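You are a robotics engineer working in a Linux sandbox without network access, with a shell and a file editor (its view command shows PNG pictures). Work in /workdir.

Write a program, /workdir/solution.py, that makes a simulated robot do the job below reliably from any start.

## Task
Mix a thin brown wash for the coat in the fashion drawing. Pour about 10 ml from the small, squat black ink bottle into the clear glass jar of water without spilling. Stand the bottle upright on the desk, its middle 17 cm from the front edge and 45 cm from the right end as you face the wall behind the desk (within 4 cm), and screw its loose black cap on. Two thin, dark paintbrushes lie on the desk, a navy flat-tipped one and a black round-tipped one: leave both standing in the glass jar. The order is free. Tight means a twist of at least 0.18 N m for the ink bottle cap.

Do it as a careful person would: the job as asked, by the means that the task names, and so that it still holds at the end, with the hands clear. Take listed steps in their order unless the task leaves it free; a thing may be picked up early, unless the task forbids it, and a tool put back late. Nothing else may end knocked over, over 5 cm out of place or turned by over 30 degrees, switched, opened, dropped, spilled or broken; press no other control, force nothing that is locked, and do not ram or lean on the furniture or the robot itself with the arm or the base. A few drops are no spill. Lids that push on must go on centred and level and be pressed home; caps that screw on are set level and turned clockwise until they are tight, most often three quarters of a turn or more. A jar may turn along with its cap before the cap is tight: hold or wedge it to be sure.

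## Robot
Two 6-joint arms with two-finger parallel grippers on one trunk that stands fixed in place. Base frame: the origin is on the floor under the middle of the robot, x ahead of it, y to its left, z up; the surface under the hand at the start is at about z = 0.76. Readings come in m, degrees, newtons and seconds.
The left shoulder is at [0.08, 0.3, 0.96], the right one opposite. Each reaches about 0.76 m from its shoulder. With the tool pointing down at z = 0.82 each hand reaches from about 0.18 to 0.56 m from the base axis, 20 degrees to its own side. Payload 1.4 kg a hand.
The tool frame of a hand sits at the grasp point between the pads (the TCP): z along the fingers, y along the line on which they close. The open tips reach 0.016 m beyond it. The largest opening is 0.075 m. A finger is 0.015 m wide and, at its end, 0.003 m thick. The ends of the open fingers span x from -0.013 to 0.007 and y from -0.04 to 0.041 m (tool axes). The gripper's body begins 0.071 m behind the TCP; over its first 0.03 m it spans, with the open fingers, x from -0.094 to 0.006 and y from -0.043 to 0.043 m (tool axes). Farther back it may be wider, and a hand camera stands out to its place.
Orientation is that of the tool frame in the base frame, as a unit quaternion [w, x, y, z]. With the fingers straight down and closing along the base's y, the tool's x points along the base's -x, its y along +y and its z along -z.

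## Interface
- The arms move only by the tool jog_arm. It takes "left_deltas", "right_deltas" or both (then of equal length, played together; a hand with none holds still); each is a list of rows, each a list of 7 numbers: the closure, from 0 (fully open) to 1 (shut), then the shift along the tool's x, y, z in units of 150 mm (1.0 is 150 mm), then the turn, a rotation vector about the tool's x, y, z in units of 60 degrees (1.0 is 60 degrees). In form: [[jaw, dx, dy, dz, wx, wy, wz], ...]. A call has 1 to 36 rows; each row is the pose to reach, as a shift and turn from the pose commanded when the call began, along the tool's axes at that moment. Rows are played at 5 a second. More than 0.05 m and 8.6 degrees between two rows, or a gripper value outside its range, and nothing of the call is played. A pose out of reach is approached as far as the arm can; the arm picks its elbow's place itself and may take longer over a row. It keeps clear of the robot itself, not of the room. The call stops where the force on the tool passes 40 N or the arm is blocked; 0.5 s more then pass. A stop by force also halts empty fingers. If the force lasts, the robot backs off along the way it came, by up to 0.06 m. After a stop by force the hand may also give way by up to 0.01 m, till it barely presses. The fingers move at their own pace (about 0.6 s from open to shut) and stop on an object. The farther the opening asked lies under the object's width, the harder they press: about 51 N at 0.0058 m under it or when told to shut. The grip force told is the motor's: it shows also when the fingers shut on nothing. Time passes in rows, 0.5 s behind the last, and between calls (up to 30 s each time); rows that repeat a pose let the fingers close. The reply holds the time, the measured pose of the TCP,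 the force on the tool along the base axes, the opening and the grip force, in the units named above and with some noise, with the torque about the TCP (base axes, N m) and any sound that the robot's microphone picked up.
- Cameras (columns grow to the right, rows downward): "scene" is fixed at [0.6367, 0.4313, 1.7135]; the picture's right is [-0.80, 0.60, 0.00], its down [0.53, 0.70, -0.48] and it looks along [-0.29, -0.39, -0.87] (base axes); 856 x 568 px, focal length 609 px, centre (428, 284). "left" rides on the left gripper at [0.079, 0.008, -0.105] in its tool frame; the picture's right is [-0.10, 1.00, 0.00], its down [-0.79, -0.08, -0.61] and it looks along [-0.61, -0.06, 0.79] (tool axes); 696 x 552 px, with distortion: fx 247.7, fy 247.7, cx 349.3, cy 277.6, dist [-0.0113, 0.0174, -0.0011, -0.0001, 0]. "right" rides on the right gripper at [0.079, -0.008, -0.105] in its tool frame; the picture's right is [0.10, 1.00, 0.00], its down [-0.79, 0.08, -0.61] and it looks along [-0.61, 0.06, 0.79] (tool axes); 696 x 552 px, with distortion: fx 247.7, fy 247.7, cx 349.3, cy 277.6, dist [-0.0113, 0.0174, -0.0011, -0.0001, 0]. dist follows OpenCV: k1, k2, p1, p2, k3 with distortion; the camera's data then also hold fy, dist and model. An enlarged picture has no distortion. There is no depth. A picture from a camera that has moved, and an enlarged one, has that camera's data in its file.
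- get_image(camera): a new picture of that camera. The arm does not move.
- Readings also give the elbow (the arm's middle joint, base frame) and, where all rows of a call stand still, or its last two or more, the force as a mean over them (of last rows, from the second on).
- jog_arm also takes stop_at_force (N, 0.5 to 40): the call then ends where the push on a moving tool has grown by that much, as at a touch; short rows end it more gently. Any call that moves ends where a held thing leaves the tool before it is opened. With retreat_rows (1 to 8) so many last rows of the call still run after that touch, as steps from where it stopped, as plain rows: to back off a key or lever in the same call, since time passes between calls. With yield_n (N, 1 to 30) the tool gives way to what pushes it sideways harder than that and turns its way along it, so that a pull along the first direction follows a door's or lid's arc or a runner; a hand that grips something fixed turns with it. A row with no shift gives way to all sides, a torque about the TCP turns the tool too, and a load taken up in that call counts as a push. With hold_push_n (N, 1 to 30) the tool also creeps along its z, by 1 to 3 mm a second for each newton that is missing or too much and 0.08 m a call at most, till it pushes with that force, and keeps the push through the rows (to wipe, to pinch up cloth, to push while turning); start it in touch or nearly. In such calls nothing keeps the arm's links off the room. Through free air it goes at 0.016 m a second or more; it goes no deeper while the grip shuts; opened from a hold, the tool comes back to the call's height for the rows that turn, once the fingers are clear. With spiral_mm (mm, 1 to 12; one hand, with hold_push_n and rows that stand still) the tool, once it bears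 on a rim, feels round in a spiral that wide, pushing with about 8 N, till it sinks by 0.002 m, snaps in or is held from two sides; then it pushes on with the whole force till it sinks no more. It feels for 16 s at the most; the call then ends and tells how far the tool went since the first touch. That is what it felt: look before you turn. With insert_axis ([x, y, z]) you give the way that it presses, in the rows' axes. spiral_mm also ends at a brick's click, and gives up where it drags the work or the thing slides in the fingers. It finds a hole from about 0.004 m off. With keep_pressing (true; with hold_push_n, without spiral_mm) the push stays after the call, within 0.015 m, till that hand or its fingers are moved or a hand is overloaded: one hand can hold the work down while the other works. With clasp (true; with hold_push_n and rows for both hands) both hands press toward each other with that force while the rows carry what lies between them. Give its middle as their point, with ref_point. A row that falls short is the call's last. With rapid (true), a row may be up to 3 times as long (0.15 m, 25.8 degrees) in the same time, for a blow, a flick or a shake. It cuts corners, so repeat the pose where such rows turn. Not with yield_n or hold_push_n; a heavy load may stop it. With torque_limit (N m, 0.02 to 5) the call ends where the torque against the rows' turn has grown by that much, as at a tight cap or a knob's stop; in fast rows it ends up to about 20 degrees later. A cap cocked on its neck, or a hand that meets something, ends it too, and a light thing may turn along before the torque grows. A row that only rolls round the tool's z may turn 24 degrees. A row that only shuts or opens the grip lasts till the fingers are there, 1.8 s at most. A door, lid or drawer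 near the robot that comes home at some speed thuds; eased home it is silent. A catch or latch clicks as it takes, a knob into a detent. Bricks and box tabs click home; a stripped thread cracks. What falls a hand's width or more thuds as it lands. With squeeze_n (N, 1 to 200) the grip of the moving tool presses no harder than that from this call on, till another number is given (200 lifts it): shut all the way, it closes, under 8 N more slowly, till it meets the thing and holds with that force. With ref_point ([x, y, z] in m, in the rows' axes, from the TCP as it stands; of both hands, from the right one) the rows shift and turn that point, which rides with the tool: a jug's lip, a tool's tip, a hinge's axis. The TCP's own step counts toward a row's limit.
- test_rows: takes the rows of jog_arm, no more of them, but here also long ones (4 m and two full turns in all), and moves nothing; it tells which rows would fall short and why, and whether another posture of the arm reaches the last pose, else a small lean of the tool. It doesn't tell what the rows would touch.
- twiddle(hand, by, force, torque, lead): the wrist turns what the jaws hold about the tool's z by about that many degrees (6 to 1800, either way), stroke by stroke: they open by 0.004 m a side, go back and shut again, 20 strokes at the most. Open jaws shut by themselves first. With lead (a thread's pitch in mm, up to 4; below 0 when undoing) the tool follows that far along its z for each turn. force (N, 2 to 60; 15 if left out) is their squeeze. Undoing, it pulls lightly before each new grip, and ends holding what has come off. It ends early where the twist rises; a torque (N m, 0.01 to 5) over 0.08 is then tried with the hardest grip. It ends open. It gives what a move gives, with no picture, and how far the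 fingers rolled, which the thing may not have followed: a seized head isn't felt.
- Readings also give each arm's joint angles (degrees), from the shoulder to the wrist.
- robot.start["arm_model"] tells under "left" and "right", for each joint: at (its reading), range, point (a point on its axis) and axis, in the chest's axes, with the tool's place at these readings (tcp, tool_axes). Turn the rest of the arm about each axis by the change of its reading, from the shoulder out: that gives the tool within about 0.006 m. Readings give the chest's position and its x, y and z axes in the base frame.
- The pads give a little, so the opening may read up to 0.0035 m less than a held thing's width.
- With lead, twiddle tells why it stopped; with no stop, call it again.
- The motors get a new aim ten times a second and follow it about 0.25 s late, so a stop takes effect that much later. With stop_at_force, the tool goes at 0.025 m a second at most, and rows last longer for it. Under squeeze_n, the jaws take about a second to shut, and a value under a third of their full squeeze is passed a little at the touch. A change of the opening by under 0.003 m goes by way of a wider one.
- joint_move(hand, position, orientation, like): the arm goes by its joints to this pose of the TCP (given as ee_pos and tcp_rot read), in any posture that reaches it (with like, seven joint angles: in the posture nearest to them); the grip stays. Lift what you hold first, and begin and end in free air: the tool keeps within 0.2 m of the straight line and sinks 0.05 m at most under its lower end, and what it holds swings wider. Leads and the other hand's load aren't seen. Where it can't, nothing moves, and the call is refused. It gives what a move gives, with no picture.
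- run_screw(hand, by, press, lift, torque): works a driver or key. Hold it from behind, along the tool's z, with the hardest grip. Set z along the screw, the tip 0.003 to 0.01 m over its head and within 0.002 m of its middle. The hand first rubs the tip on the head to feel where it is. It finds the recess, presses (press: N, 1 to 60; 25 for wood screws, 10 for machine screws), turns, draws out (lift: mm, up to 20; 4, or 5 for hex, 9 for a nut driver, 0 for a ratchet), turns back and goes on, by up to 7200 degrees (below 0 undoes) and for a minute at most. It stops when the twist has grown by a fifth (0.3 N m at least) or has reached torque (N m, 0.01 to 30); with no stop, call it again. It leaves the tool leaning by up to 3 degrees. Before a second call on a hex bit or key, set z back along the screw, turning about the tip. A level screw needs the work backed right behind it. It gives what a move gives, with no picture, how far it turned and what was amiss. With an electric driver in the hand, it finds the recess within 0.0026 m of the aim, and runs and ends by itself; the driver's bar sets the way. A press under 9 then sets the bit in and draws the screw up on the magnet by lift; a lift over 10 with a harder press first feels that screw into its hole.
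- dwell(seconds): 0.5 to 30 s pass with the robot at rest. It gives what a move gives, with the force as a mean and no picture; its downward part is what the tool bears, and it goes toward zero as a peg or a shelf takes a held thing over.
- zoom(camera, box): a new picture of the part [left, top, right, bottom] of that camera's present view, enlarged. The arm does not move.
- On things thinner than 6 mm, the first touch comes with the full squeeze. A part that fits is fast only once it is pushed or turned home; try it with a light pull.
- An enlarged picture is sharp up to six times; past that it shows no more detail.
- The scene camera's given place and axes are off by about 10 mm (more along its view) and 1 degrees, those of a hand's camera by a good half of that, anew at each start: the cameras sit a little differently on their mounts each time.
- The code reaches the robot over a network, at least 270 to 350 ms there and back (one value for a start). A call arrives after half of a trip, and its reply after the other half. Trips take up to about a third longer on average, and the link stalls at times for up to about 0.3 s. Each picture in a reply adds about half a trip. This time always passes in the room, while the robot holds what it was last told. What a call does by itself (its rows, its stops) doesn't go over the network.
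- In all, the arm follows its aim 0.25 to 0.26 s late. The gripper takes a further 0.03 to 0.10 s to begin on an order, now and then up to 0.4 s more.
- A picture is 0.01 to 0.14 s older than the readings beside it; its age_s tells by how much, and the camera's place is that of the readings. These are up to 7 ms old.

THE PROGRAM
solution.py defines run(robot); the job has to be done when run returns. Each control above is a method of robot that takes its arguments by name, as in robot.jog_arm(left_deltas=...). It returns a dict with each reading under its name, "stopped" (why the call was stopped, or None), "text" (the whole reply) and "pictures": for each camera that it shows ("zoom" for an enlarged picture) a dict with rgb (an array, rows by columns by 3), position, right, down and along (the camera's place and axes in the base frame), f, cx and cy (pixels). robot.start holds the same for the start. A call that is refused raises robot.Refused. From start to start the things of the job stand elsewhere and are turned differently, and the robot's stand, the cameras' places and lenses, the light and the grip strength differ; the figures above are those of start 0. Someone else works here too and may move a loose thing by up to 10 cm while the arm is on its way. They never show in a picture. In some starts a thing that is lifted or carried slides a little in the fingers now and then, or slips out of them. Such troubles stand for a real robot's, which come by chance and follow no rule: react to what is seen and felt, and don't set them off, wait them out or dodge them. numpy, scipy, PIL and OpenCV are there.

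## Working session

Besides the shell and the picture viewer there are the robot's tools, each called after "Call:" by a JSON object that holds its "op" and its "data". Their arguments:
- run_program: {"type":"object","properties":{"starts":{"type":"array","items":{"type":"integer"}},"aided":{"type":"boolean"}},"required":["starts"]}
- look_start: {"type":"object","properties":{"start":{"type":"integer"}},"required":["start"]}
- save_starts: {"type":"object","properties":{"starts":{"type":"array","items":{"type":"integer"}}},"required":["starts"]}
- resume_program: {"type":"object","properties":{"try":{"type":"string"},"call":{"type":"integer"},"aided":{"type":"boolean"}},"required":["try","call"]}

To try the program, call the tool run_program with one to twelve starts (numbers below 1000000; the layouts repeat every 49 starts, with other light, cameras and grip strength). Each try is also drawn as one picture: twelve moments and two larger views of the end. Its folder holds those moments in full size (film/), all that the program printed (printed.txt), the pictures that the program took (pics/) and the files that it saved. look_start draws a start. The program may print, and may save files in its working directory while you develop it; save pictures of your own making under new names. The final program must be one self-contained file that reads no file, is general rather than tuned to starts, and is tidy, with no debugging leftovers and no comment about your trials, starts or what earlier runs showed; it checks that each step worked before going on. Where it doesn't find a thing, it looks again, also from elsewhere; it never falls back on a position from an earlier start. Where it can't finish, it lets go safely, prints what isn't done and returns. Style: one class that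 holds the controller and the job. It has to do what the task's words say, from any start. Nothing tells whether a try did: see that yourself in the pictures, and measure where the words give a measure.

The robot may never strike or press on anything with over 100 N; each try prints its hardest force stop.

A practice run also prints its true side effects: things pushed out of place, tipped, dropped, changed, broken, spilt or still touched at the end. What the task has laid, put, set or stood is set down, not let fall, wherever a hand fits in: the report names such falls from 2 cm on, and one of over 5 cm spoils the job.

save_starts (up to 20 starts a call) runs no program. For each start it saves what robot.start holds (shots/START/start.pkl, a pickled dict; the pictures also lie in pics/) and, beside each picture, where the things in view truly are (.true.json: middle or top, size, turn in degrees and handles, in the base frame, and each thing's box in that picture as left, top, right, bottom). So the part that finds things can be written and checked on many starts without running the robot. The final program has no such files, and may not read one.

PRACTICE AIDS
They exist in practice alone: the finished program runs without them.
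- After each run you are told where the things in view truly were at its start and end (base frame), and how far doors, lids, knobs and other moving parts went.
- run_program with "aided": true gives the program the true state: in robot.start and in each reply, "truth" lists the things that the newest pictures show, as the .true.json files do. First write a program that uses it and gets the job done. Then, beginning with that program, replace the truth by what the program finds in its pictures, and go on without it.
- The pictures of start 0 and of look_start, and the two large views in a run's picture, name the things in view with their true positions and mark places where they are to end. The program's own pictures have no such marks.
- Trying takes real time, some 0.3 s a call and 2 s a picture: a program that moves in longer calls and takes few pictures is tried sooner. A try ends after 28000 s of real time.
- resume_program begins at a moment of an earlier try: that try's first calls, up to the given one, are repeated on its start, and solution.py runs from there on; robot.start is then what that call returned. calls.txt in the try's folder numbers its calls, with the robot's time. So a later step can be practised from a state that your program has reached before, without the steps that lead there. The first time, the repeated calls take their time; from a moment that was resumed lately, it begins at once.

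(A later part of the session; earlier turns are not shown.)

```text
start 23: the program ran to its end; ended at 1096 s after 431 calls; force stops 0; side effects: something was spilt; picture: runs/017_start23/film.png
truly, at the start (base frame, m): ink bottle middle [0.397, -0.324, 0.784], turned 180.0 degrees; jar of clean water middle [0.422, 0.117, 0.814], turned -177.0 degrees; front right of the desk top [0.33, -0.3, 0.76], turned -90.0 degrees; navy flat brush middle [0.269, 0.07, 0.763], turned -90.0 degrees; black round brush middle [0.43, 0.27, 0.763], turned 90.0 degrees; green sketching pencil middle [0.505, -0.264, 0.764], turned 7.0 degrees; blunt red pencil middle [0.537, -0.275, 0.764], turned 6.0 degrees; eraser middle [0.5, -0.45, 0.766], turned -70.0 degrees; cap of the burnt sienna tube middle [0.543, 0.469, 0.772], turned -90.0 degrees; coat study middle [0.645, 0.238, 0.76], its own corners [[0.498, 0.345, 0.76], [0.495, 0.135, 0.76], [0.792, 0.131, 0.76], [0.795, 0.341, 0.76]], 100% lying open; hair dryer middle [0.685, -0.371, 0.787], turned -91.0 degrees; green paint palette middle [0.655, 0.452, 0.762], turned -91.0 degrees; hair dryer's key middle [0.699, -0.416, 0.804], slid to -0.0 (shut 0.0, open 0.002); ink bottle cap middle [0.614, 0.042, 0.766], turned -90.0 degrees; rinse cup middle [0.758, 0.283, 0.807], turned -90.0 degrees; charcoal pencil middle [0.628, -0.032, 0.764], turned -37.0 degrees
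truly, at the end (base frame, m): ink bottle middle [0.377, -0.155, 0.784], turned 59.0 degrees; jar of clean water middle [0.422, 0.117, 0.814], turned -177.0 degrees; front right of the desk top [0.33, -0.3, 0.76], turned -90.0 degrees; navy flat brush middle [0.269, 0.07, 0.763], turned -90.0 degrees; black round brush middle [0.434, 0.102, 0.84], turned 31.0 degrees; cap of the olive green tube middle [0.513, 0.639, 0.775], turned -101.0 degrees; eraser middle [0.5, -0.45, 0.766], turned -70.0 degrees; tube of olive green paint middle [0.566, 0.629, 0.768], turned -101.0 degrees; cap of the burnt umber tube middle [0.503, 0.765, 0.775], turned -94.0 degrees; cap of the yellow ochre tube middle [0.541, 0.702, 0.775], turned -88.0 degrees; cap of the burnt sienna tube middle [0.543, 0.469, 0.772], turned -90.0 degrees; tube of burnt umber paint middle [0.557, 0.761, 0.768], turned -94.0 degrees; tube of yellow ochre paint middle [0.595, 0.704, 0.768], turned -88.0 degrees; cap of the titanium white tube middle [0.525, 0.828, 0.775], turned -91.0 degrees; cap of the lemon yellow tube middle [0.508, 0.881, 0.775], turned -75.0 degrees; tube of titanium white paint middle [0.579, 0.827, 0.768], turned -91.0 degrees
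truly, parts that move: hair dryer's key slides from 0 (shut) to 2 (open) mm: -0 at the start, -0 to -0 on the way, -0 at the end; warm lamp head turns from -35 (shut) to 35 (open) degrees: -0 at the start, -0 to -0 on the way, -0 at the end
  n = super().count_standing(*a); self.say('standing', n); return n
  File "solution.py", line 2056, in count_standing
    jar = self.place('jar')
  File "solution.py", line 1338, in place
    raise RuntimeError(f'the {name} is not to be seen')
RuntimeError: the jar is not to be seen
Trouble: the jar is not to be seen.
DUMP trouble347 after call 347 t 821.1
DUMP stand_brush349 after call 349 t 834.4
[349 834s] > stand_brush navy brush
[349 834s] > look_around
[389 973s] stock {'bottle': [0.372, -0.157, 0.76], 'navy brush': [0.366, 0.069, 0.762]} level 0.8220 cap z None
Traceback (most recent call last):
  File "solution.py", line 2091, in stand_brush
    if name in self.where or self.count_standing() <= others:
                             ~~~~~~~~~~~~~~~~~~~^^
  File "solution.py", line 2315, in count_standing
    n = super().count_standing(*a); self.say('standing', n); return n
  File "solution.py", line 2056, in count_standing
    jar = self.place('jar')
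  File "solution.py", line 1338, in place
    raise RuntimeError(f'the {name} is not to be seen')
RuntimeError: the jar is not to be seen
Trouble: the jar is not to be seen.
DUMP trouble389 after call 389 t 972.6
DUMP stand_brush391 after call 391 t 985.0
[391 985s] > stand_brush navy brush
[391 985s] > look_around
[431 1095s] stock {'bottle': [0.372, -0.157, 0.76], 'navy brush': [0.365, 0.068, 0.762]} level 0.8220 cap z None
Traceback (most recent call last):
  File "solution.py", line 2091, in stand_brush
    if name in self.where or self.count_standing() <= others:
                             ~~~~~~~~~~~~~~~~~~~^^
  File "solution.py", line 2315, in count_standing
    n = super().count_standing(*a); self.say('standing', n); return n
  File "solution.py", line 2056, in count_standing
    jar = self.place('jar')
  File "solution.py", line 1338, in place
    raise RuntimeError(f'the {name} is not to be seen')
RuntimeError: the jar is not to be seen
Trouble: the jar is not to be seen.
DUMP trouble431 after call 431 t 1095.3
Traceback (most recent call last):
  File "solution.py", line 2137, in work
    self.attempt(*step)
    ~~~~~~~~~~~~^^^^^^^
  File "solution.py", line 2317, in attempt
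    if self.now['time_s'] - self.t0 > LIMIT: raise SystemError('time')
                                             ^^^^^^^^^^^^^^^^^^^^^^^^^
SystemError: time
[431 1095s] END {'bottle in its place', 'cap tight', 'black brush in the jar', 'cap on', 'cap screwed down', 'desk surveyed', 'ink poured'} [0.181 0.442 0.76 ]

start 25: the program ran to its end; ended at 706 s after 300 calls; force stops 0; side effects: none; picture: runs/017_start25/film.png
truly, at the start (base frame, m): ink bottle middle [0.422, -0.295, 0.784], turned -172.0 degrees; jar of clean water middle [0.425, 0.076, 0.814], turned 72.0 degrees; front right of the desk top [0.33, -0.35, 0.76], turned -90.0 degrees; navy flat brush middle [0.269, 0.02, 0.763], turned -90.0 degrees; black round brush middle [0.43, 0.22, 0.763], turned 90.0 degrees; green sketching pencil middle [0.505, -0.314, 0.764], turned 7.0 degrees; blunt red pencil middle [0.537, -0.325, 0.764], turned 6.0 degrees; cap of the burnt sienna tube middle [0.543, 0.419, 0.772], turned -90.0 degrees; eraser middle [0.5, -0.5, 0.766], turned -70.0 degrees; coat study middle [0.645, 0.188, 0.76], its own corners [[0.498, 0.295, 0.76], [0.495, 0.085, 0.76], [0.792, 0.081, 0.76], [0.795, 0.291, 0.76]], 100% lying open; green paint palette middle [0.655, 0.402, 0.762], turned -91.0 degrees; hair dryer middle [0.685, -0.421, 0.787], turned -91.0 degrees; cap of the olive green tube middle [0.513, 0.589, 0.775], turned -101.0 degrees; long yellow brush middle [0.606, -0.056, 0.765], turned 132.0 degrees; charcoal pencil middle [0.628, -0.082, 0.764], turned -37.0 degrees; tube of olive green paint middle [0.566, 0.579, 0.768], turned -101.0 degrees
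truly, at the end (base frame, m): ink bottle middle [0.388, -0.197, 0.784], turned -19.0 degrees; jar of clean water middle [0.425, 0.076, 0.814], turned 72.0 degrees; front right of the desk top [0.33, -0.35, 0.76], turned -90.0 degrees; navy flat brush middle [0.269, 0.02, 0.763], turned -90.0 degrees; black round brush middle [0.444, 0.075, 0.839], turned 16.0 degrees; eraser middle [0.5, -0.5, 0.766], turned -70.0 degrees; tube of olive green paint middle [0.566, 0.579, 0.768], turned -101.0 degrees; tube of burnt umber paint middle [0.557, 0.711, 0.768], turned -94.0 degrees; tube of yellow ochre paint middle [0.595, 0.654, 0.768], turned -88.0 degrees; cap of the burnt sienna tube middle [0.543, 0.419, 0.772], turned -90.0 degrees; tube of titanium white paint middle [0.579, 0.777, 0.768], turned -91.0 degrees; green sketching pencil middle [0.505, -0.314, 0.764], turned 7.0 degrees; sharpener's crank middle [0.53, 0.915, 0.857], turned to 0.0 degrees (shut 0.0, open 360.0); tube of lemon yellow paint middle [0.56, 0.844, 0.768], turned -75.0 degrees
truly, parts that move: sharpener's crank turns from 0 (shut) to 360 (open) degrees: 0 at the start, 0 to 0 on the way, 0 at the end; warm lamp head turns from -35 (shut) to 35 (open) degrees: -0 at the start, -0 to -0 on the way, -0 at the end; hair dryer's key slides from 0 (shut) to 2 (open) mm: -0 at the start, -0 to -0 on the way, -0 at the end
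0.   0.3  0.1 -0.5] F [3.1, -0.6, 0.3] [3.8, -3.0, -0.2] M [-0.07, 0.01, 0.2] open 0.0253 0.0446
[241 545s] twist 0.29 other -0.20 lead [-0.1 -0.7  0.5 -0.7 -0.5  1.3] [-0.  -0.4 -0.   0.3  0.1 -0.6] F [5.3, -0.5, 0.0] [3.1, -2.8, 0.2] M [-0.03, 0.07, 0.29] open 0.0253 0.0446
[242 546s] twist 0.37 other -0.16 lead [-0.1 -0.5  0.3 -0.4 -0.7  1.7] [-0.  -0.4 -0.1  0.3 -0.  -0.8] F [3.7, -2.0, 0.3] [2.6, -2.4, -0.7] M [-0.07, 0.05, 0.37] open 0.0253 0.0446
[243 548s] twist 0.38 other -0.22 lead [-0.1 -0.5  0.5 -0.6 -0.6  1.9] [-0.  -0.4 -0.1  0.3 -0.1 -0.9] F [1.4, -1.1, 0.0] [3.0, -3.3, 0.4] M [0.05, 0.03, 0.38] open 0.0253 0.0446
[244 550s] twist 0.41 other -0.22 lead [-0.1 -0.4  0.5 -0.5 -0.6  1.8] [-0.  -0.3 -0.1  0.3 -0.1 -0.9] F [6.0, -2.1, -0.2] [2.6, -1.2, 0.7] M [0.01, 0.15, 0.41] open 0.0253 0.0446
[248 558s] shut left bottle 0.0435 57.8 M [-0.06, -0.05, -0.07]
[249 560s] twist 0.38 other -0.24 lead [ 0.  -0.3  0.3 -0.3 -0.8  1.4] [ 0.  -0.3 -0.1 -0.  -0.1 -1.3] F [4.9, -1.4, 0.1] [1.5, -0.9, -0.4] M [-0.03, 0.09, 0.38] open 0.0253 0.0435
[250 561s] twist 0.49 other -0.38 lead [-0.1 -0.5  0.9 -1.  -1.1  2.4] [ 0.  -0.3 -0.1 -0.  -0.2 -1.6] F [4.1, -1.3, -0.3] [1.2, -0.5, -0.5] M [0.01, 0.1, 0.49] open 0.0253 0.0435
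[257 572s] close right bottle  sup 0.85 [-1.4 -3.2 -0. ] [ 0. -0.  0.] at [ 0.392 -0.2    0.759] tilt 0.0 ([0.388, -0.197, 0.784], -19.0, 0)
DUMP stand_bottle259 after call 259 t 584.6
[259 585s] > stand_bottle
DUMP stand_brush259 after call 259 t 584.6
[259 585s] > stand_brush black brush
[259 585s] > pick left black brush
[264 612s] jar moved 1.8 [0.433 0.07  0.76 ] ([0.425, 0.076, 0.814], 72.0, 0)
[269 619s] close left black brush  sup 0.83 [-0.  -0.6 -0.1] [-0.3 -0.  -0. ] at [0.359 0.218 0.762] tilt 90.0 ([0.43, 0.22, 0.763], 90.0, 90)
[277 632s] shut left black brush 0.0025 35.3 M [0.0, -0.1, 0.02]
[277 632s] hold left black brush 0.0025 35.3 lean 0 F [-6.2, 0.2, 1.4]
[279 634s] close left black brush held sup 1.00 [-0.2 -0.1  0. ] [ 0.1  0.6 -0. ] at [0.357 0.218 0.791] tilt 88.7 ([0.428, 0.219, 0.79], 90.0, 91)
[286 662s] jar moved 0.6 [0.433 0.071 0.76 ] ([0.425, 0.076, 0.814], 72.0, 0)
[288 667s] > let_go left
[295 688s] standing 2
DUMP stand_brush295 after call 295 t 688.0
[295 688s] > stand_brush navy brush
[300 704s] standing 2
The job is done.
[300 704s] END {'desk surveyed', 'cap screwed down', 'navy brush in the jar', 'cap tight', 'cap on', 'black brush in the jar', 'bottle in its place', 'ink poured'} [0.184 0.45  0.759]

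start 43: the program ran to its end; ended at 1098 s after 441 calls; force stops 0; side effects: none; picture: runs/017_start43/film.png
truly, at the start (base frame, m): ink bottle middle [0.448, 0.238, 0.784], turned -33.0 degrees; jar of clean water middle [0.311, 0.211, 0.814], turned -176.0 degrees; front right of the desk top [0.516, 0.021, 0.76], turned -45.0 degrees; navy flat brush middle [0.212, 0.24, 0.763], turned -45.0 degrees; black round brush middle [0.184, 0.495, 0.763], turned 135.0 degrees; long yellow brush middle [0.503, 0.424, 0.765], turned 177.0 degrees; navy fine liner middle [0.492, 0.436, 0.765], turned -3.0 degrees; ink bottle cap middle [0.475, 0.464, 0.766], turned -45.0 degrees; charcoal pencil middle [0.537, 0.422, 0.764], turned 8.0 degrees; white pastel pencil middle [0.559, 0.437, 0.764], turned 15.0 degrees; green sketching pencil middle [0.615, 0.17, 0.764], turned 52.0 degrees; blunt red pencil middle [0.645, 0.186, 0.764], turned 51.0 degrees; coat study middle [0.358, 0.624, 0.76], its own corners [[0.179, 0.596, 0.76], [0.325, 0.445, 0.76], [0.538, 0.652, 0.76], [0.392, 0.803, 0.76]], 100% lying open; warm lamp head middle [0.561, 0.236, 1.281], turned to -0.0 degrees (shut -35.0, open 35.0); wide red brush middle [0.56, 0.682, 0.765], turned 47.0 degrees; hair dryer middle [0.817, 0.222, 0.787], turned -46.0 degrees
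truly, at the end (base frame, m): ink bottle middle [0.415, 0.169, 0.784], turned 129.0 degrees; jar of clean water middle [0.311, 0.211, 0.814], turned -176.0 degrees; front right of the desk top [0.516, 0.021, 0.76], turned -45.0 degrees; navy flat brush middle [0.212, 0.24, 0.763], turned -45.0 degrees; black round brush middle [0.318, 0.21, 0.832], turned 87.0 degrees; coat study middle [0.358, 0.624, 0.761], its own corners [[0.179, 0.595, 0.76], [0.325, 0.445, 0.76], [0.538, 0.652, 0.76], [0.391, 0.802, 0.76]], 100% lying open; cap of the burnt sienna tube middle [0.123, 0.716, 0.772], turned -45.0 degrees; rinse cup middle [0.406, 0.735, 0.807], turned -45.0 degrees; green paint palette middle [0.214, 0.783, 0.762], turned -46.0 degrees; tube of burnt sienna paint middle [0.409, 0.807, 0.776], turned -73.0 degrees; paint spatula middle [0.32, 0.834, 0.772], turned 13.0 degrees; navy fine liner middle [0.492, 0.436, 0.765], turned -3.0 degrees; long yellow brush middle [0.503, 0.424, 0.765], turned 177.0 degrees; wide red brush middle [0.56, 0.682, 0.765], turned 47.0 degrees; tube of olive green paint middle [0.026, 0.845, 0.768], turned -56.0 degrees; cap of the olive green tube middle [-0.018, 0.815, 0.775], turned -56.0 degrees
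truly, parts that move: warm lamp head turns from -35 (shut) to 35 (open) degrees: -0 at the start, -0 to -0 on the way, -0 at the end; hair dryer's key slides from 0 (shut) to 2 (open) mm: -0 at the start, -0 to -0 on the way, -0 at the end; warm lamp post turns from -50 (shut) to 50 (open) degrees: 0 at the start, 0 to 0 on the way, 0 at the end

    n = super().count_standing(*a); self.say('standing', n); return n
  File "solution.py", line 2056, in count_standing
    jar = self.place('jar')
  File "solution.py", line 1338, in place
    raise RuntimeError(f'the {name} is not to be seen')
RuntimeError: the jar is not to be seen
Trouble: the jar is not to be seen.
DUMP trouble358 after call 358 t 825.9
DUMP stand_brush360 after call 360 t 843.4
[360 843s] > stand_brush navy brush
[360 843s] > look_around
[400 987s] stock {'bottle': [0.412, 0.168, 0.76], 'navy brush': [0.279, 0.31, 0.762]} level 0.8224 cap z None
Traceback (most recent call last):
  File "solution.py", line 2091, in stand_brush
    if name in self.where or self.count_standing() <= others:
                             ~~~~~~~~~~~~~~~~~~~^^
  File "solution.py", line 2315, in count_standing
    n = super().count_standing(*a); self.say('standing', n); return n
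  File "solution.py", line 2056, in count_standing
    jar = self.place('jar')
  File "solution.py", line 1338, in place
    raise RuntimeError(f'the {name} is not to be seen')
RuntimeError: the jar is not to be seen
Trouble: the jar is not to be seen.
DUMP trouble400 after call 400 t 987.1
DUMP stand_brush402 after call 402 t 999.2
[402 999s] > stand_brush navy brush
[402 999s] > look_around
[441 1098s] stock {'bottle': [0.412, 0.168, 0.76], 'navy brush': [0.274, 0.305, 0.762]} level 0.8224 cap z None
Traceback (most recent call last):
  File "solution.py", line 2091, in stand_brush
    if name in self.where or self.count_standing() <= others:
                             ~~~~~~~~~~~~~~~~~~~^^
  File "solution.py", line 2315, in count_standing
    n = super().count_standing(*a); self.say('standing', n); return n
  File "solution.py", line 2056, in count_standing
    jar = self.place('jar')
  File "solution.py", line 1338, in place
    raise RuntimeError(f'the {name} is not to be seen')
RuntimeError: the jar is not to be seen
Trouble: the jar is not to be seen.
DUMP trouble441 after call 441 t 1097.7
Traceback (most recent call last):
  File "solution.py", line 2137, in work
    self.attempt(*step)
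    ~~~~~~~~~~~~^^^^^^^
  File "solution.py", line 2317, in attempt
    if self.now['time_s'] - self.t0 > LIMIT: raise SystemError('time')
                                             ^^^^^^^^^^^^^^^^^^^^^^^^^
SystemError: time
[441 1098s] END {'ink poured', 'cap screwed down', 'desk surveyed', 'cap tight', 'black brush in the jar', 'cap on', 'bottle in its place'} [0.164 0.47  0.76 ]
```

```bash
cd /workdir; free -m; cat /sys/fs/cgroup/memory.max /sys/fs/cgroup/memory.events 2>/dev/null; ls runs/017_start1 | head -80 | tr '\n' ' '; tail -5 runs/017_start1/calls.txt | cut -c1-300; du -sh runs; cut -c1-220 runs/017_start1/printed.txt | head -90
```

```text
               total        used        free      shared  buff/cache   available
Mem:            3984         336        3026          13         843        3648
Swap:              0           0           0
c067_0_bottl.png c073_0_bottl.png c080_0_bottl.png c083_0_bottl.png c092_0_bottl.png c101_0_bottl.png c105_0_bottl.png c116_0_bottl.png c120_0_bottl.png c122_0_bottl.png c125_0_bottl.png c129_0_bottl.png c131_0_bottl.png c139_0_bottl.png c144_0_cap.png c159_0_cap.png calls.txt film film.png pics pour059.key pour059.pkl printed.txt solution.py start_cap139.key start_cap139.pkl start_cap163.key start_cap163.pkl trouble159.key trouble159.pkl 198 446.0 s jog_arm
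199 452.2 s jog_arm
200 453.5 s dwell
201 453.8 s get_image
202 462.5 s jog_arm
4.3G	runs
[59 136s] stock {'jar': [0.47, 0.209, 0.76], 'bottle': [0.538, -0.215, 0.76], 'cap': [0.723, 0.093, 0.76], 'black brush': [0.459, 0.32, 0.762], 'navy brush': [0.475, 0.121, 0.762]} level 0.8219 cap z 1.0
DUMP pour059 after call 59 t 136.3
[59 136s] > pour
[59 136s] > carry bottle
[59 136s] > pick right bottle
[60 136s] jar moved 1.6 [0.469 0.21  0.76 ] ([0.462, 0.209, 0.814], 101.0, 0)
[67 168s] close right bottle  sup 0.73 [0.5 1.1 0.9] [ 0. -0. -0.] at [ 0.539 -0.214  0.761] tilt 0.0 ([0.529, -0.216, 0.784], 132.0, 0)
[73 175s] close right bottle  sup 0.81 [ 0.5 -0.3 -0.5] [ 0.  0. -0.] at [ 0.539 -0.214  0.76 ] tilt 0.0 ([0.529, -0.216, 0.784], 132.0, 0)
[78 183s] shut right bottle 0.0442 49.8 M [-0.02, 0.05, -0.03]
[78 183s] hold right bottle 0.0442 49.8 lean 0 F [4.0, 0.4, -0.1]
[79 185s] > put right
[80 185s] close right bottle held sup 0.83 [ 0.3 -0.  -0.4] [0.  0.6 0. ] at [ 0.536 -0.214  0.789] tilt 1.2 ([0.526, -0.216, 0.813], 132.0, 1)
[83 198s] close right bottle held sup 0.82 [ 0.1 -0.1 -0.3] [0.  0.7 0. ] at [0.378 0.06  0.794] tilt 0.6 ([0.369, 0.059, 0.818], -3.0, 0)
[87 205s] press 4 [1.5, 1.8, 4.7] M [0.12, -0.01, 0.02] z -0.3
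[88 206s] press 0.5 [-2.2, -1.5, -0.9] M [0.02, -0.03, 0.03] z 0.3
[88 206s] > let_go right
[90 209s] press 0 [-0.1, -2.6, 0.2] M [0.03, -0.03, 0.01] z 24.8
[92 212s] close right bottle  sup 0.67 [ 1.1 -0.   1. ] [-0.  0. -0.] at [0.374 0.061 0.761] tilt 0.0 ([0.365, 0.06, 0.784], -3.0, 0)
[92 212s] > pick left bottle
[94 221s] jar moved 0.3 [0.469 0.21  0.76 ] ([0.462, 0.209, 0.814], 101.0, 0)
[101 234s] close left bottle  sup 0.64 [-1.7  0.9 -0.7] [-0.  0. -0.] at [0.374 0.06  0.761] tilt 0.0 ([0.365, 0.06, 0.784], -3.0, 0)
[105 240s] close left bottle  sup 0.77 [ 0.   0.7 -0.3] [0. 0. 0.] at [0.374 0.059 0.76 ] tilt 0.0 ([0.365, 0.06, 0.784], -3.0, 0)
[114 251s] shut left bottle 0.0447 50.2 M [0.0, -0.01, 0.05]
[114 251s] hold left bottle 0.0447 50.2 lean 8 F [1.1, -1.0, -0.6]
[116 253s] close left bottle held sup 0.71 [-1.9 -0.   0.4] [ 0.  -0.1 -0. ] at [0.375 0.059 0.789] tilt 0.3 ([0.365, 0.06, 0.813], -2.0, 0)
[119 266s] jar moved 0.6 [0.469 0.21  0.76 ] ([0.462, 0.209, 0.814], 101.0, 0)
[120 266s] close left bottle held sup 0.89 [-2.1 -0.1  0.9] [ 0.  -0.4 -0. ] at [0.397 0.239 0.878] tilt 0.4 ([0.39, 0.241, 0.901], -157.0, 0)
[121 271s] tip (np.float64(60.0), 55, 0.6) 54.6 lip [  5.    8.5 156. ]
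[122 271s] close left bottle held sup 0.98 [-2.4 -0.2  0.5] [0.  0.4 0. ] at [0.495 0.256 0.894] tilt 54.2 ([0.478, 0.239, 0.908], -172.0, 54)
[123 275s] tip (np.float64(60.0), 70, 0.3) 69.6 lip [  4.4   6.1 145.5]
[124 282s] tip (np.float64(60.0), 82, 0.06) 81.4 lip [  2.3   6.7 135.8]
[125 282s] close left bottle held sup 0.80 [-1.8 -0.1  0.4] [ 0.  -0.6 -0. ] at [0.495 0.259 0.896] tilt 82.0 ([0.475, 0.238, 0.899], 162.0, 81)
[126 289s] tip (np.float64(60.0), 90.5, 0.06) 90.2 lip [  4.4   6.2 130.5]
[128 301s] tip (np.float64(60.0), 0, 0.6) 0.2 lip [-75.1  21.6 165.5]
[128 301s] > put left
[129 301s] close left bottle held sup 0.87 [-2.1 -0.1  0.9] [ 0.  -0.5 -0. ] at [0.397 0.238 0.878] tilt 0.4 ([0.39, 0.238, 0.902], -158.0, 1)
[131 307s] close left bottle held sup 0.89 [-2.  -0.1  0.9] [ 0.  -0.5 -0. ] at [ 0.4   -0.117  0.796] tilt 0.3 ([0.391, -0.116, 0.82], -152.0, 0)
[134 313s] press 4 [0.2, 0.7, 5.1] M [-0.01, -0.06, 0.04] z -1.4
[135 314s] press 0.5 [8.3, -7.0, -0.3] M [0.04, -0.01, -0.06] z 0.1
[135 314s] > let_go left
[137 318s] press 0 [-0.5, 1.6, -0.6] M [-0.02, 0.01, -0.01] z 20.6
[139 320s] close left bottle  sup 0.79 [-2.3 -2.1 -0.4] [ 0.  0. -0.] at [ 0.397 -0.122  0.76 ] tilt 0.0 ([0.386, -0.12, 0.784], -152.0, 0)
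DUMP start_cap139 after call 139 t 319.9
[139 320s] > start_cap
[139 320s] > drag_cap left
[140 320s] jar moved 1.2 [0.469 0.209 0.76 ] ([0.462, 0.209, 0.814], 101.0, 0)
[144 330s] close left cap  sup 0.76 [-0.3  1.  -2.7] [0. 0. 0.] at [0.723 0.094 0.757] tilt 0.0 ([0.714, 0.092, 0.766], -90.0, 180)
[159 360s] close left cap  sup 0.00 [0. 0. 0.] [0. 0. 0.] at [0.653 0.116 0.757] tilt 0.0 ([0.667, 0.165, 0.774], 87.0, 90)
Traceback (most recent call last):
  File "solution.py", line 1811, in turn_cap_over
    if not self.drag_cap(OTHER[hand]):
           ~~~~~~~~~~~~~^^^^^^^^^^^^^
  File "solution.py", line 2336, in method
    return getattr(super(Talk, self), name)(*a, **k)
           ~~~~~~~~~~~~~~~~~~~~~~~~~~~~~~~~^^^^^^^^^
  File "solution.py", line 1761, in drag_cap
    self.recheck(hand, 'cap')
    ~~~~~~~~~~~~^^^^^^^^^^^^^
  File "solution.py", line 1433, in recheck
    raise RuntimeError(f'the {name} is not where it was')
RuntimeError: the cap is not where it was
Trouble: the cap is not where it was.
DUMP trouble159 after call 159 t 360.0
DUMP start_cap163 after call 163 t 371.4
[163 371s] > start_cap
[163 371s] > look_around
```

View /workdir/runs/017_start2/film.png

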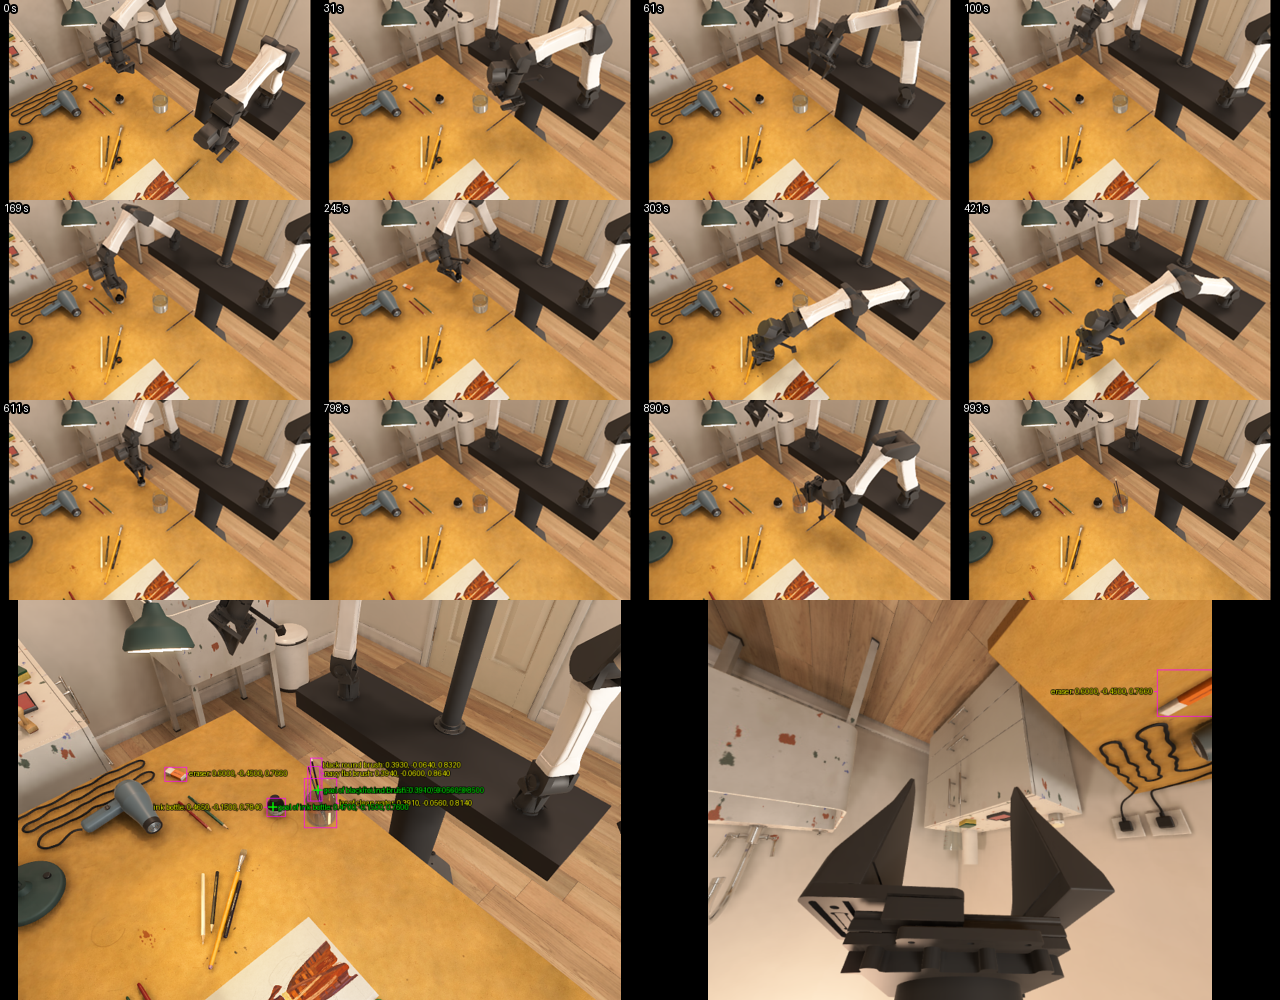

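```bash
cd /workdir && f() { grep -v '^DUMP\|^  \|^Traceback\|^RuntimeError' runs/017_start$1/printed.txt | cut -c1-${2:-190}; }; f 2 | sed -n 1,125p
```

```text
[59 131s] stock {'jar': [0.388, -0.053, 0.76], 'bottle': [0.52, -0.232, 0.76], 'cap': [0.712, 0.049, 0.76], 'black brush': [0.447, 0.274, 0.762], 'navy brush': [0.463, 0.074, 0.762]} level 0
[59 131s] > pour
[59 131s] > pick right bottle
[60 131s] jar moved 0.3 [ 0.388 -0.052  0.76 ] ([0.391, -0.056, 0.814], 138.0, 0)
[64 166s] close right bottle  sup 0.93 [ 0.1  0.3 -1.3] [0. 0. 0.] at [ 0.52  -0.231  0.759] tilt 0.0 ([0.521, -0.237, 0.784], 170.0, 0)
[67 170s] close right bottle  sup 0.79 [-0.7 -0.   0.1] [0. 0. 0.] at [ 0.519 -0.231  0.759] tilt 0.0 ([0.521, -0.237, 0.784], 170.0, 0)
[76 182s] shut right bottle 0.0446 57.8 M [0.01, 0.01, -0.02]
[76 182s] hold right bottle 0.0446 57.8 lean 8 F [3.0, -0.3, -0.5]
[78 184s] close right bottle held sup 0.87 [-0.3  0.   1.7] [-0.   0.5 -0. ] at [ 0.517 -0.231  0.79 ] tilt 0.7 ([0.518, -0.237, 0.813], 170.0, 0)
[80 191s] jar moved 0.1 [ 0.388 -0.052  0.76 ] ([0.391, -0.056, 0.814], 138.0, 0)
[81 191s] close right bottle held sup 0.88 [-0.6 -0.   1.9] [0.  0.8 0. ] at [ 0.343 -0.103  0.879] tilt 0.9 ([0.346, -0.108, 0.903], -91.0, 1)
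[82 197s] tip (np.float64(0.0), 55, 0.6) 54.8 lip [  8.3  -0.1 154.6]
[83 197s] close right bottle held sup 0.94 [-0.7 -0.   1.9] [ 0.   0.8 -0. ] at [ 0.44  -0.052  0.895] tilt 54.0 ([0.423, -0.056, 0.909], -90.0, 55)
[84 201s] tip (np.float64(0.0), 70, 0.3) 69.5 lip [  7.2  -0.7 145.3]
[86 214s] tip (np.float64(0.0), 82, 0.06) 82.0 lip [  7.2  -0.2 136. ]
[87 214s] close right bottle held sup 0.67 [0.  0.1 0.9] [-0.   0.3 -0. ] at [ 0.444 -0.052  0.899] tilt 81.7 ([0.422, -0.057, 0.903], -90.0, 82)
[89 227s] tip (np.float64(0.0), 90.5, 0.06) 90.2 lip [  7.8   0.2 129.2]
[91 240s] tip (np.float64(0.0), 0, 0.6) 0.3 lip [-56.9 -48.5 166. ]
[91 240s] > put right
[92 240s] close right bottle held sup 0.88 [-0.6 -0.   1.9] [0.  0.7 0. ] at [ 0.341 -0.101  0.88 ] tilt 0.5 ([0.343, -0.105, 0.903], -90.0, 0)
[94 245s] close right bottle held sup 0.87 [-0.3 -0.   1.7] [-0.   0.5 -0. ] at [ 0.368 -0.266  0.793] tilt 0.7 ([0.368, -0.271, 0.817], -160.0, 0)
[97 251s] press 4 [1.6, 0.0, 6.0] M [-0.15, 0.06, -0.05] z -2.5
[98 253s] press 0.5 [-1.6, 0.1, 0.1] M [0.02, -0.03, -0.03] z -1.7
[98 253s] > let_go right
[100 256s] press 0 [-0.7, 0.0, 0.9] M [0.03, -0.01, -0.01] z 24.6
[102 258s] close right bottle  sup 0.88 [ 0.4 -0.3  0.2] [ 0. -0.  0.] at [ 0.367 -0.266  0.759] tilt 0.0 ([0.367, -0.269, 0.784], -161.0, 0)
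[102 258s] > start_cap
[102 258s] > pick left cap
[104 263s] jar moved 2.9 [ 0.387 -0.055  0.76 ] ([0.391, -0.056, 0.814], 138.0, 0)
[111 275s] close left cap  sup 0.62 [-2.3  1.2 -1. ] [ 0.  0. -0.] at [0.709 0.05  0.759] tilt 0.0 ([0.714, 0.042, 0.766], -90.0, 180)
[120 287s] close left cap  sup 0.69 [ 2.  -1.8 -0.5] [0. 0. 0.] at [0.711 0.048 0.758] tilt 0.0 ([0.714, 0.042, 0.766], -90.0, 180)
[130 303s] shut left cap 0.0384 0.1 M [0.0, 0.02, 0.05]
[130 303s] hold left cap 0.0384 0.1 lean 52 F [-5.9, 2.4, 1.3]
Trouble: the left hand has missed the cap.
[134 316s] > start_cap
[134 316s] > look_around
[175 410s] stock {'jar': [0.389, -0.052, 0.76], 'bottle': [0.366, -0.265, 0.76], 'cap': [0.712, 0.06, 0.76], 'black brush': [0.447, 0.274, 0.762], 'navy brush': [0.463, 0.074, 0.762]} level 
[175 410s] > pick left cap
[176 410s] jar moved 0.7 [ 0.388 -0.053  0.76 ] ([0.391, -0.056, 0.814], 138.0, 0)
[181 420s] close left cap  sup 0.60 [-1.4  0.4 -1.7] [-0.  0. -0.] at [0.711 0.06  0.758] tilt 0.0 ([0.715, 0.054, 0.766], -75.0, 180)
[185 429s] close left cap  sup 0.72 [ 2.3 -0.9  1.4] [ 0. -0.  0.] at [0.713 0.06  0.76 ] tilt 0.0 ([0.715, 0.054, 0.766], -75.0, 180)
[189 437s] shut left cap 0.0255 40.4 M [0.01, 0.1, -0.06]
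[189 437s] hold left cap 0.0255 40.4 lean 50 F [2.2, -0.3, 2.3]
[190 440s] > hand_over left
[191 440s] close left cap held sup 0.52 [-3.6  0.1 -1. ] [-0.  -4.1 -0. ] at [0.694 0.065 0.776] tilt 3.3 ([0.701, 0.057, 0.782], -75.0, 179)
[193 446s] close left cap held sup 0.94 [4.1 0.1 0. ] [-0.   4.1 -0. ] at [ 0.497 -0.062  0.881] tilt 79.2 ([0.502, -0.061, 0.879], -23.0, 79)
[195 454s] close left cap held sup 0.96 [ 1.  -0.  -0.2] [-0.  -0.1  0. ] at [ 0.496 -0.063  0.88 ] tilt 79.0 ([0.501, -0.062, 0.879], -23.0, 79)
[199 464s] shut right cap 0.0258 40.4 M [-0.01, 0.05, -0.08]
[199 464s] hold right cap 0.0258 40.4 lean 79 F [-1.6, -0.6, 2.2]
[199 464s] > let_go left
[202 474s] > lay_cap_on right
[204 482s] close right cap held sup 1.00 [-1.3  0.1  4.4] [-0.   0.7  0. ] at [ 0.366 -0.265  0.876] tilt 0.3 ([0.367, -0.271, 0.873], 74.0, 0)
[206 482s] close right bottle  sup 0.86 [ 0.6 -0.2 -0.3] [-0. -0.  0.] at [ 0.367 -0.265  0.76 ] tilt 0.0 ([0.367, -0.269, 0.784], -161.0, 0)
[208 487s] close right cap held sup 0.64 [-0.4  0.2  0.7] [-0.  -0.1  0. ] at [ 0.364 -0.265  0.844] tilt 0.2 ([0.365, -0.272, 0.841], 75.0, 0)
[209 487s] close right bottle  sup 0.63 [ 0.2  0.5 -0.4] [-0. -0.  0.] at [ 0.367 -0.265  0.759] tilt 0.0 ([0.367, -0.269, 0.784], -161.0, 0)
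[216 499s] press 6 [-4.8, -1.0, 10.8] M [0.2, 0.04, 0.06] z 55.2
[217 501s] press 10 [-1.7, 0.6, 11.9] M [0.16, 0.12, 0.0] z 54.9
[217 501s] > turn_cap right
[218 532s] press 14 [1.0, 0.2, 17.8] M [0.23, 0.15, 0.03] z 54.1
[220 544s] press 0 [-0.5, -1.3, 0.7] M [-0.02, -0.06, 0.03] z 48.3
[220 544s] > let_go right
[222 578s] > run_cap_down
[225 588s] close right bottle  sup 0.85 [-1.3  1.3  1.1] [-0. -0. -0.] at [ 0.358 -0.262  0.761] tilt 0.0 ([0.358, -0.265, 0.784], -179.0, 0)
[227 592s] close right bottle  sup 0.77 [-0.   0.6  1.3] [-0. -0.  0.] at [ 0.358 -0.261  0.762] tilt 0.0 ([0.358, -0.265, 0.784], -179.0, 0)
[231 601s] shut right cap 0.0258 40.8 M [0.02, -0.03, 0.04]
[231 601s] hold right cap 0.0258 40.8 lean 0 F [-0.1, 0.1, -0.4]
[231 601s] > turn_cap right
[232 603s] press 14 [-1.6, -0.7, 10.1] M [-0.06, -0.04, -0.07] z 50.8
[234 615s] press 0 [-4.0, -0.6, -0.1] M [0.1, -0.04, 0.03] z 50.5
[234 615s] > let_go right
[237 620s] close right bottle  sup 0.95 [-0.2 -1.  -0.7] [-0.  0.  0.] at [ 0.355 -0.258  0.759] tilt 0.0 ([0.355, -0.262, 0.784], 150.0, 0)
[237 620s] > tighten_cap
[239 625s] jar moved 0.1 [ 0.388 -0.053  0.76 ] ([0.391, -0.056, 0.814], 138.0, 0)
[244 636s] close left bottle  sup 0.75 [-0.7 -1.2  0.2] [-0.  0. -0.] at [ 0.354 -0.259  0.759] tilt 0.0 ([0.355, -0.262, 0.784], 150.0, 0)
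[250 649s] close right bottle  sup 0.78 [ 0.6  1.1 -0.9] [-0.  0. -0.] at [ 0.355 -0.258  0.759] tilt 0.0 ([0.355, -0.262, 0.784], 150.0, 0)
[252 654s] close right bottle  sup 0.92 [ 1.2  0.8 -0.5] [-0.  0.  0.] at [ 0.356 -0.257  0.758] tilt 0.0 ([0.355, -0.262, 0.784], 150.0, 0)
[260 667s] shut right cap 0.0256 40.4 M [0.0, -0.04, -0.04]
[269 684s] shut left bottle 0.0445 58.4 M [0.03, -0.05, 0.01]
[270 686s] twist 0.20 other -0.08 lead [-0.4 -0.5  0.6 -0.7 -0.5  0.9] [ 0.3 -0.5 -0.2 -0.4  0.2 -0.2] F [4.1, -0.8, -0.6] [0.0, 0.0, 0.6] M [0.02, 0.03, 0.2] open 0.0256 0.0445
[271 688s] twist 0.25 other -0.12 lead [-0.2 -0.1  0.1 -0.  -0.4  0.7] [ 0.3 -0.5 -0.2 -0.4  0.1 -0.4] F [4.3, -1.8, 1.1] [-0.1, -0.3, 0.5] M [-0.06, 0.06, 0.25] open 0.0256 0.0445
[272 690s] twist 0.25 other -0.18 lead [-0.2 -0.5  0.5 -0.6 -0.4  1.4] [ 0.3 -0.5 -0.2 -0.4  0.1 -0.4] F [3.5, -0.6, 0.6] [0.2, -0.4, 0.7] M [-0.18, 0.03, 0.25] open 0.0256 0.0445
[273 692s] twist 0.29 other -0.23 lead [-0.2 -0.2  0.3 -0.5 -0.6  1.1] [ 0.2 -0.5 -0.2 -0.5 -0.2 -0.7] F [3.2, -2.7, 1.6] [0.3, -1.0, 0.7] M [-0.09, 0.1, 0.29] open 0.0256 0.0445
[274 694s] twist 0.41 other -0.24 lead [-0.3 -0.2  0.4 -0.7 -0.8  1.7] [ 0.2 -0.4 -0.2 -0.5 -0.3 -0.8] F [3.0, -1.1, 1.4] [0.6, -0.9, 0.1] M [-0.06, 0.05, 0.41] open 0.0256 0.0445
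[278 703s] shut left bottle 0.0445 58.2 M [-0.05, -0.09, -0.03]
[279 705s] twist 0.37 other -0.28 lead [-0.3 -0.7  1.  -0.8 -0.9  1.7] [ 0.3 -0.4 -0.2 -0.6 -0.2 -1.2] F [4.6, -2.0, 1.1] [-0.5, 1.8, -0.7] M [-0.01, 0.09, 0.37] open 0.0256 0.0445
[280 707s] twist 0.37 other -0.30 lead [-0.2 -0.6  0.8 -0.8 -0.8  1.8] [ 0.3 -0.4 -0.2 -0.6 -0.4 -1.4] F [5.1, -1.7, -2.0] [0.0, 1.7, 0.2] M [-0.06, 0.04, 0.37] open 0.0256 0.0445
[281 709s] twist 0.50 other -0.43 lead [-0.1 -0.4  0.6 -0.5 -0.9  2.2] [ 0.3 -0.4 -0.2 -0.7 -0.6 -1.9] F [3.5, -1.6, 1.3] [-0.2, 1.3, -0.7] M [-0.09, 0.17, 0.5] open 0.0256 0.0445
[288 722s] close right bottle  sup 0.98 [-2.  -2.2 -1.7] [-0. -0.  0.] at [ 0.354 -0.26   0.756] tilt 0.0 ([0.354, -0.263, 0.784], 163.0, 0)
[291 737s] > stand_bottle
[291 737s] > carry bottle
[291 737s] > pick right bottle
[292 737s] jar moved 0.2 [ 0.388 -0.052  0.76 ] ([0.391, -0.056, 0.814], 138.0, 0)
[297 747s] close right bottle  sup 0.97 [-0.3 -0.5  1.6] [ 0. -0. -0.] at [ 0.353 -0.26   0.758] tilt 0.0 ([0.354, -0.263, 0.784], 163.0, 0)
[303 757s] close right bottle  sup 0.94 [ 0.4 -0.1  0.7] [0. 0. 0.] at [ 0.354 -0.26   0.759] tilt 0.0 ([0.354, -0.263, 0.784], 163.0, 0)
[305 762s] shut right bottle 0.0443 58.2 M [-0.03, 0.09, -0.01]
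[305 762s] hold right bottle 0.0443 58.2 lean 0 F [-1.0, -0.6, 0.9]
[306 765s] > put right
[307 765s] close right bottle held sup 0.98 [-1.1  0.1  0.2] [-0.  -0.3  0. ] at [ 0.351 -0.259  0.79 ] tilt 0.9 ([0.351, -0.262, 0.814], 163.0, 0)
[309 773s] close right bottle held sup 0.96 [-1.3  0.   0.3] [-0.  -0.3 -0. ] at [ 0.467 -0.145  0.793] tilt 0.4 ([0.468, -0.151, 0.819], -92.0, 0)
[314 782s] press 4 [-0.5, 0.3, 4.2] M [-0.1, -0.09, -0.04] z -2.6
[315 784s] press 0.5 [-3.1, -1.6, 0.0] M [-0.03, -0.02, 0.03] z -1.6
[315 784s] > let_go right
[317 787s] press 0 [2.0, -0.1, 0.1] M [0.03, 0.03, 0.03] z 25.3
[319 790s] close right bottle  sup 0.97 [-1.5  0.6  0.1] [-0. -0. -0.] at [ 0.463 -0.144  0.759] tilt 0.0 ([0.465, -0.15, 0.784], -92.0, 0)
[319 790s] > stand_brush black brush
[319 790s] > pick left black brush
[321 798s] jar moved 0.5 [ 0.389 -0.052  0.76 ] ([0.391, -0.056, 0.814], 138.0, 0)
[331 814s] close left black brush  sup 0.73 [-0. -1. -1.] [-0.4 -0.  -0. ] at [0.446 0.275 0.762] tilt 90.0 ([0.53, 0.27, 0.763], 90.0, 90)
[340 832s] shut left black brush 0.0029 35.7 M [0.02, 0.03, 0.0]
[340 832s] hold left black brush 0.0029 35.7 lean 9 F [-0.4, 0.3, -0.1]
[342 834s] close left black brush held sup 0.87 [-0.9 -0.4 -0.2] [ 0.1  0.2 -0. ] at [0.44  0.275 0.79 ] tilt 89.2 ([0.525, 0.27, 0.791], 90.0, 91)
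[345 845s] jar moved 0.7 [ 0.388 -0.053  0.76 ] ([0.391, -0.056, 0.814], 138.0, 0)
[350 886s] > let_go left
[358 913s] standing 2
[358 913s] > stand_brush navy brush
[358 913s] > pick right navy brush
[359 913s] jar moved 0.4 [ 0.388 -0.052  0.76 ] ([0.391, -0.056, 0.814], 138.0, 0)
[365 929s] close right navy brush  sup 0.71 [-0.  -0.5  0.2] [-0.4 -0.  -0. ] at [0.463 0.074 0.762] tilt 90.0 ([0.369, 0.07, 0.763], -90.0, 90)
[377 951s] shut right navy brush 0.0029 35.9 M [0.0, 0.03, -0.04]
[377 951s] hold right navy brush 0.0029 35.9 lean 10 F [0.0, 1.5, -0.8]
[379 954s] close right navy brush held sup 0.16 [ 1.  -0.  -1.2] [0.  1.7 0. ] at [0.462 0.071 0.79 ] tilt 87.9 ([0.368, 0.067, 0.79], -91.0, 90)
[382 965s] jar moved 0.2 [ 0.388 -0.052  0.76 ] ([0.391, -0.056, 0.814], 138.0, 0)
[383 970s] > let_go right
[390 990s] standing 2
The job is done.
```

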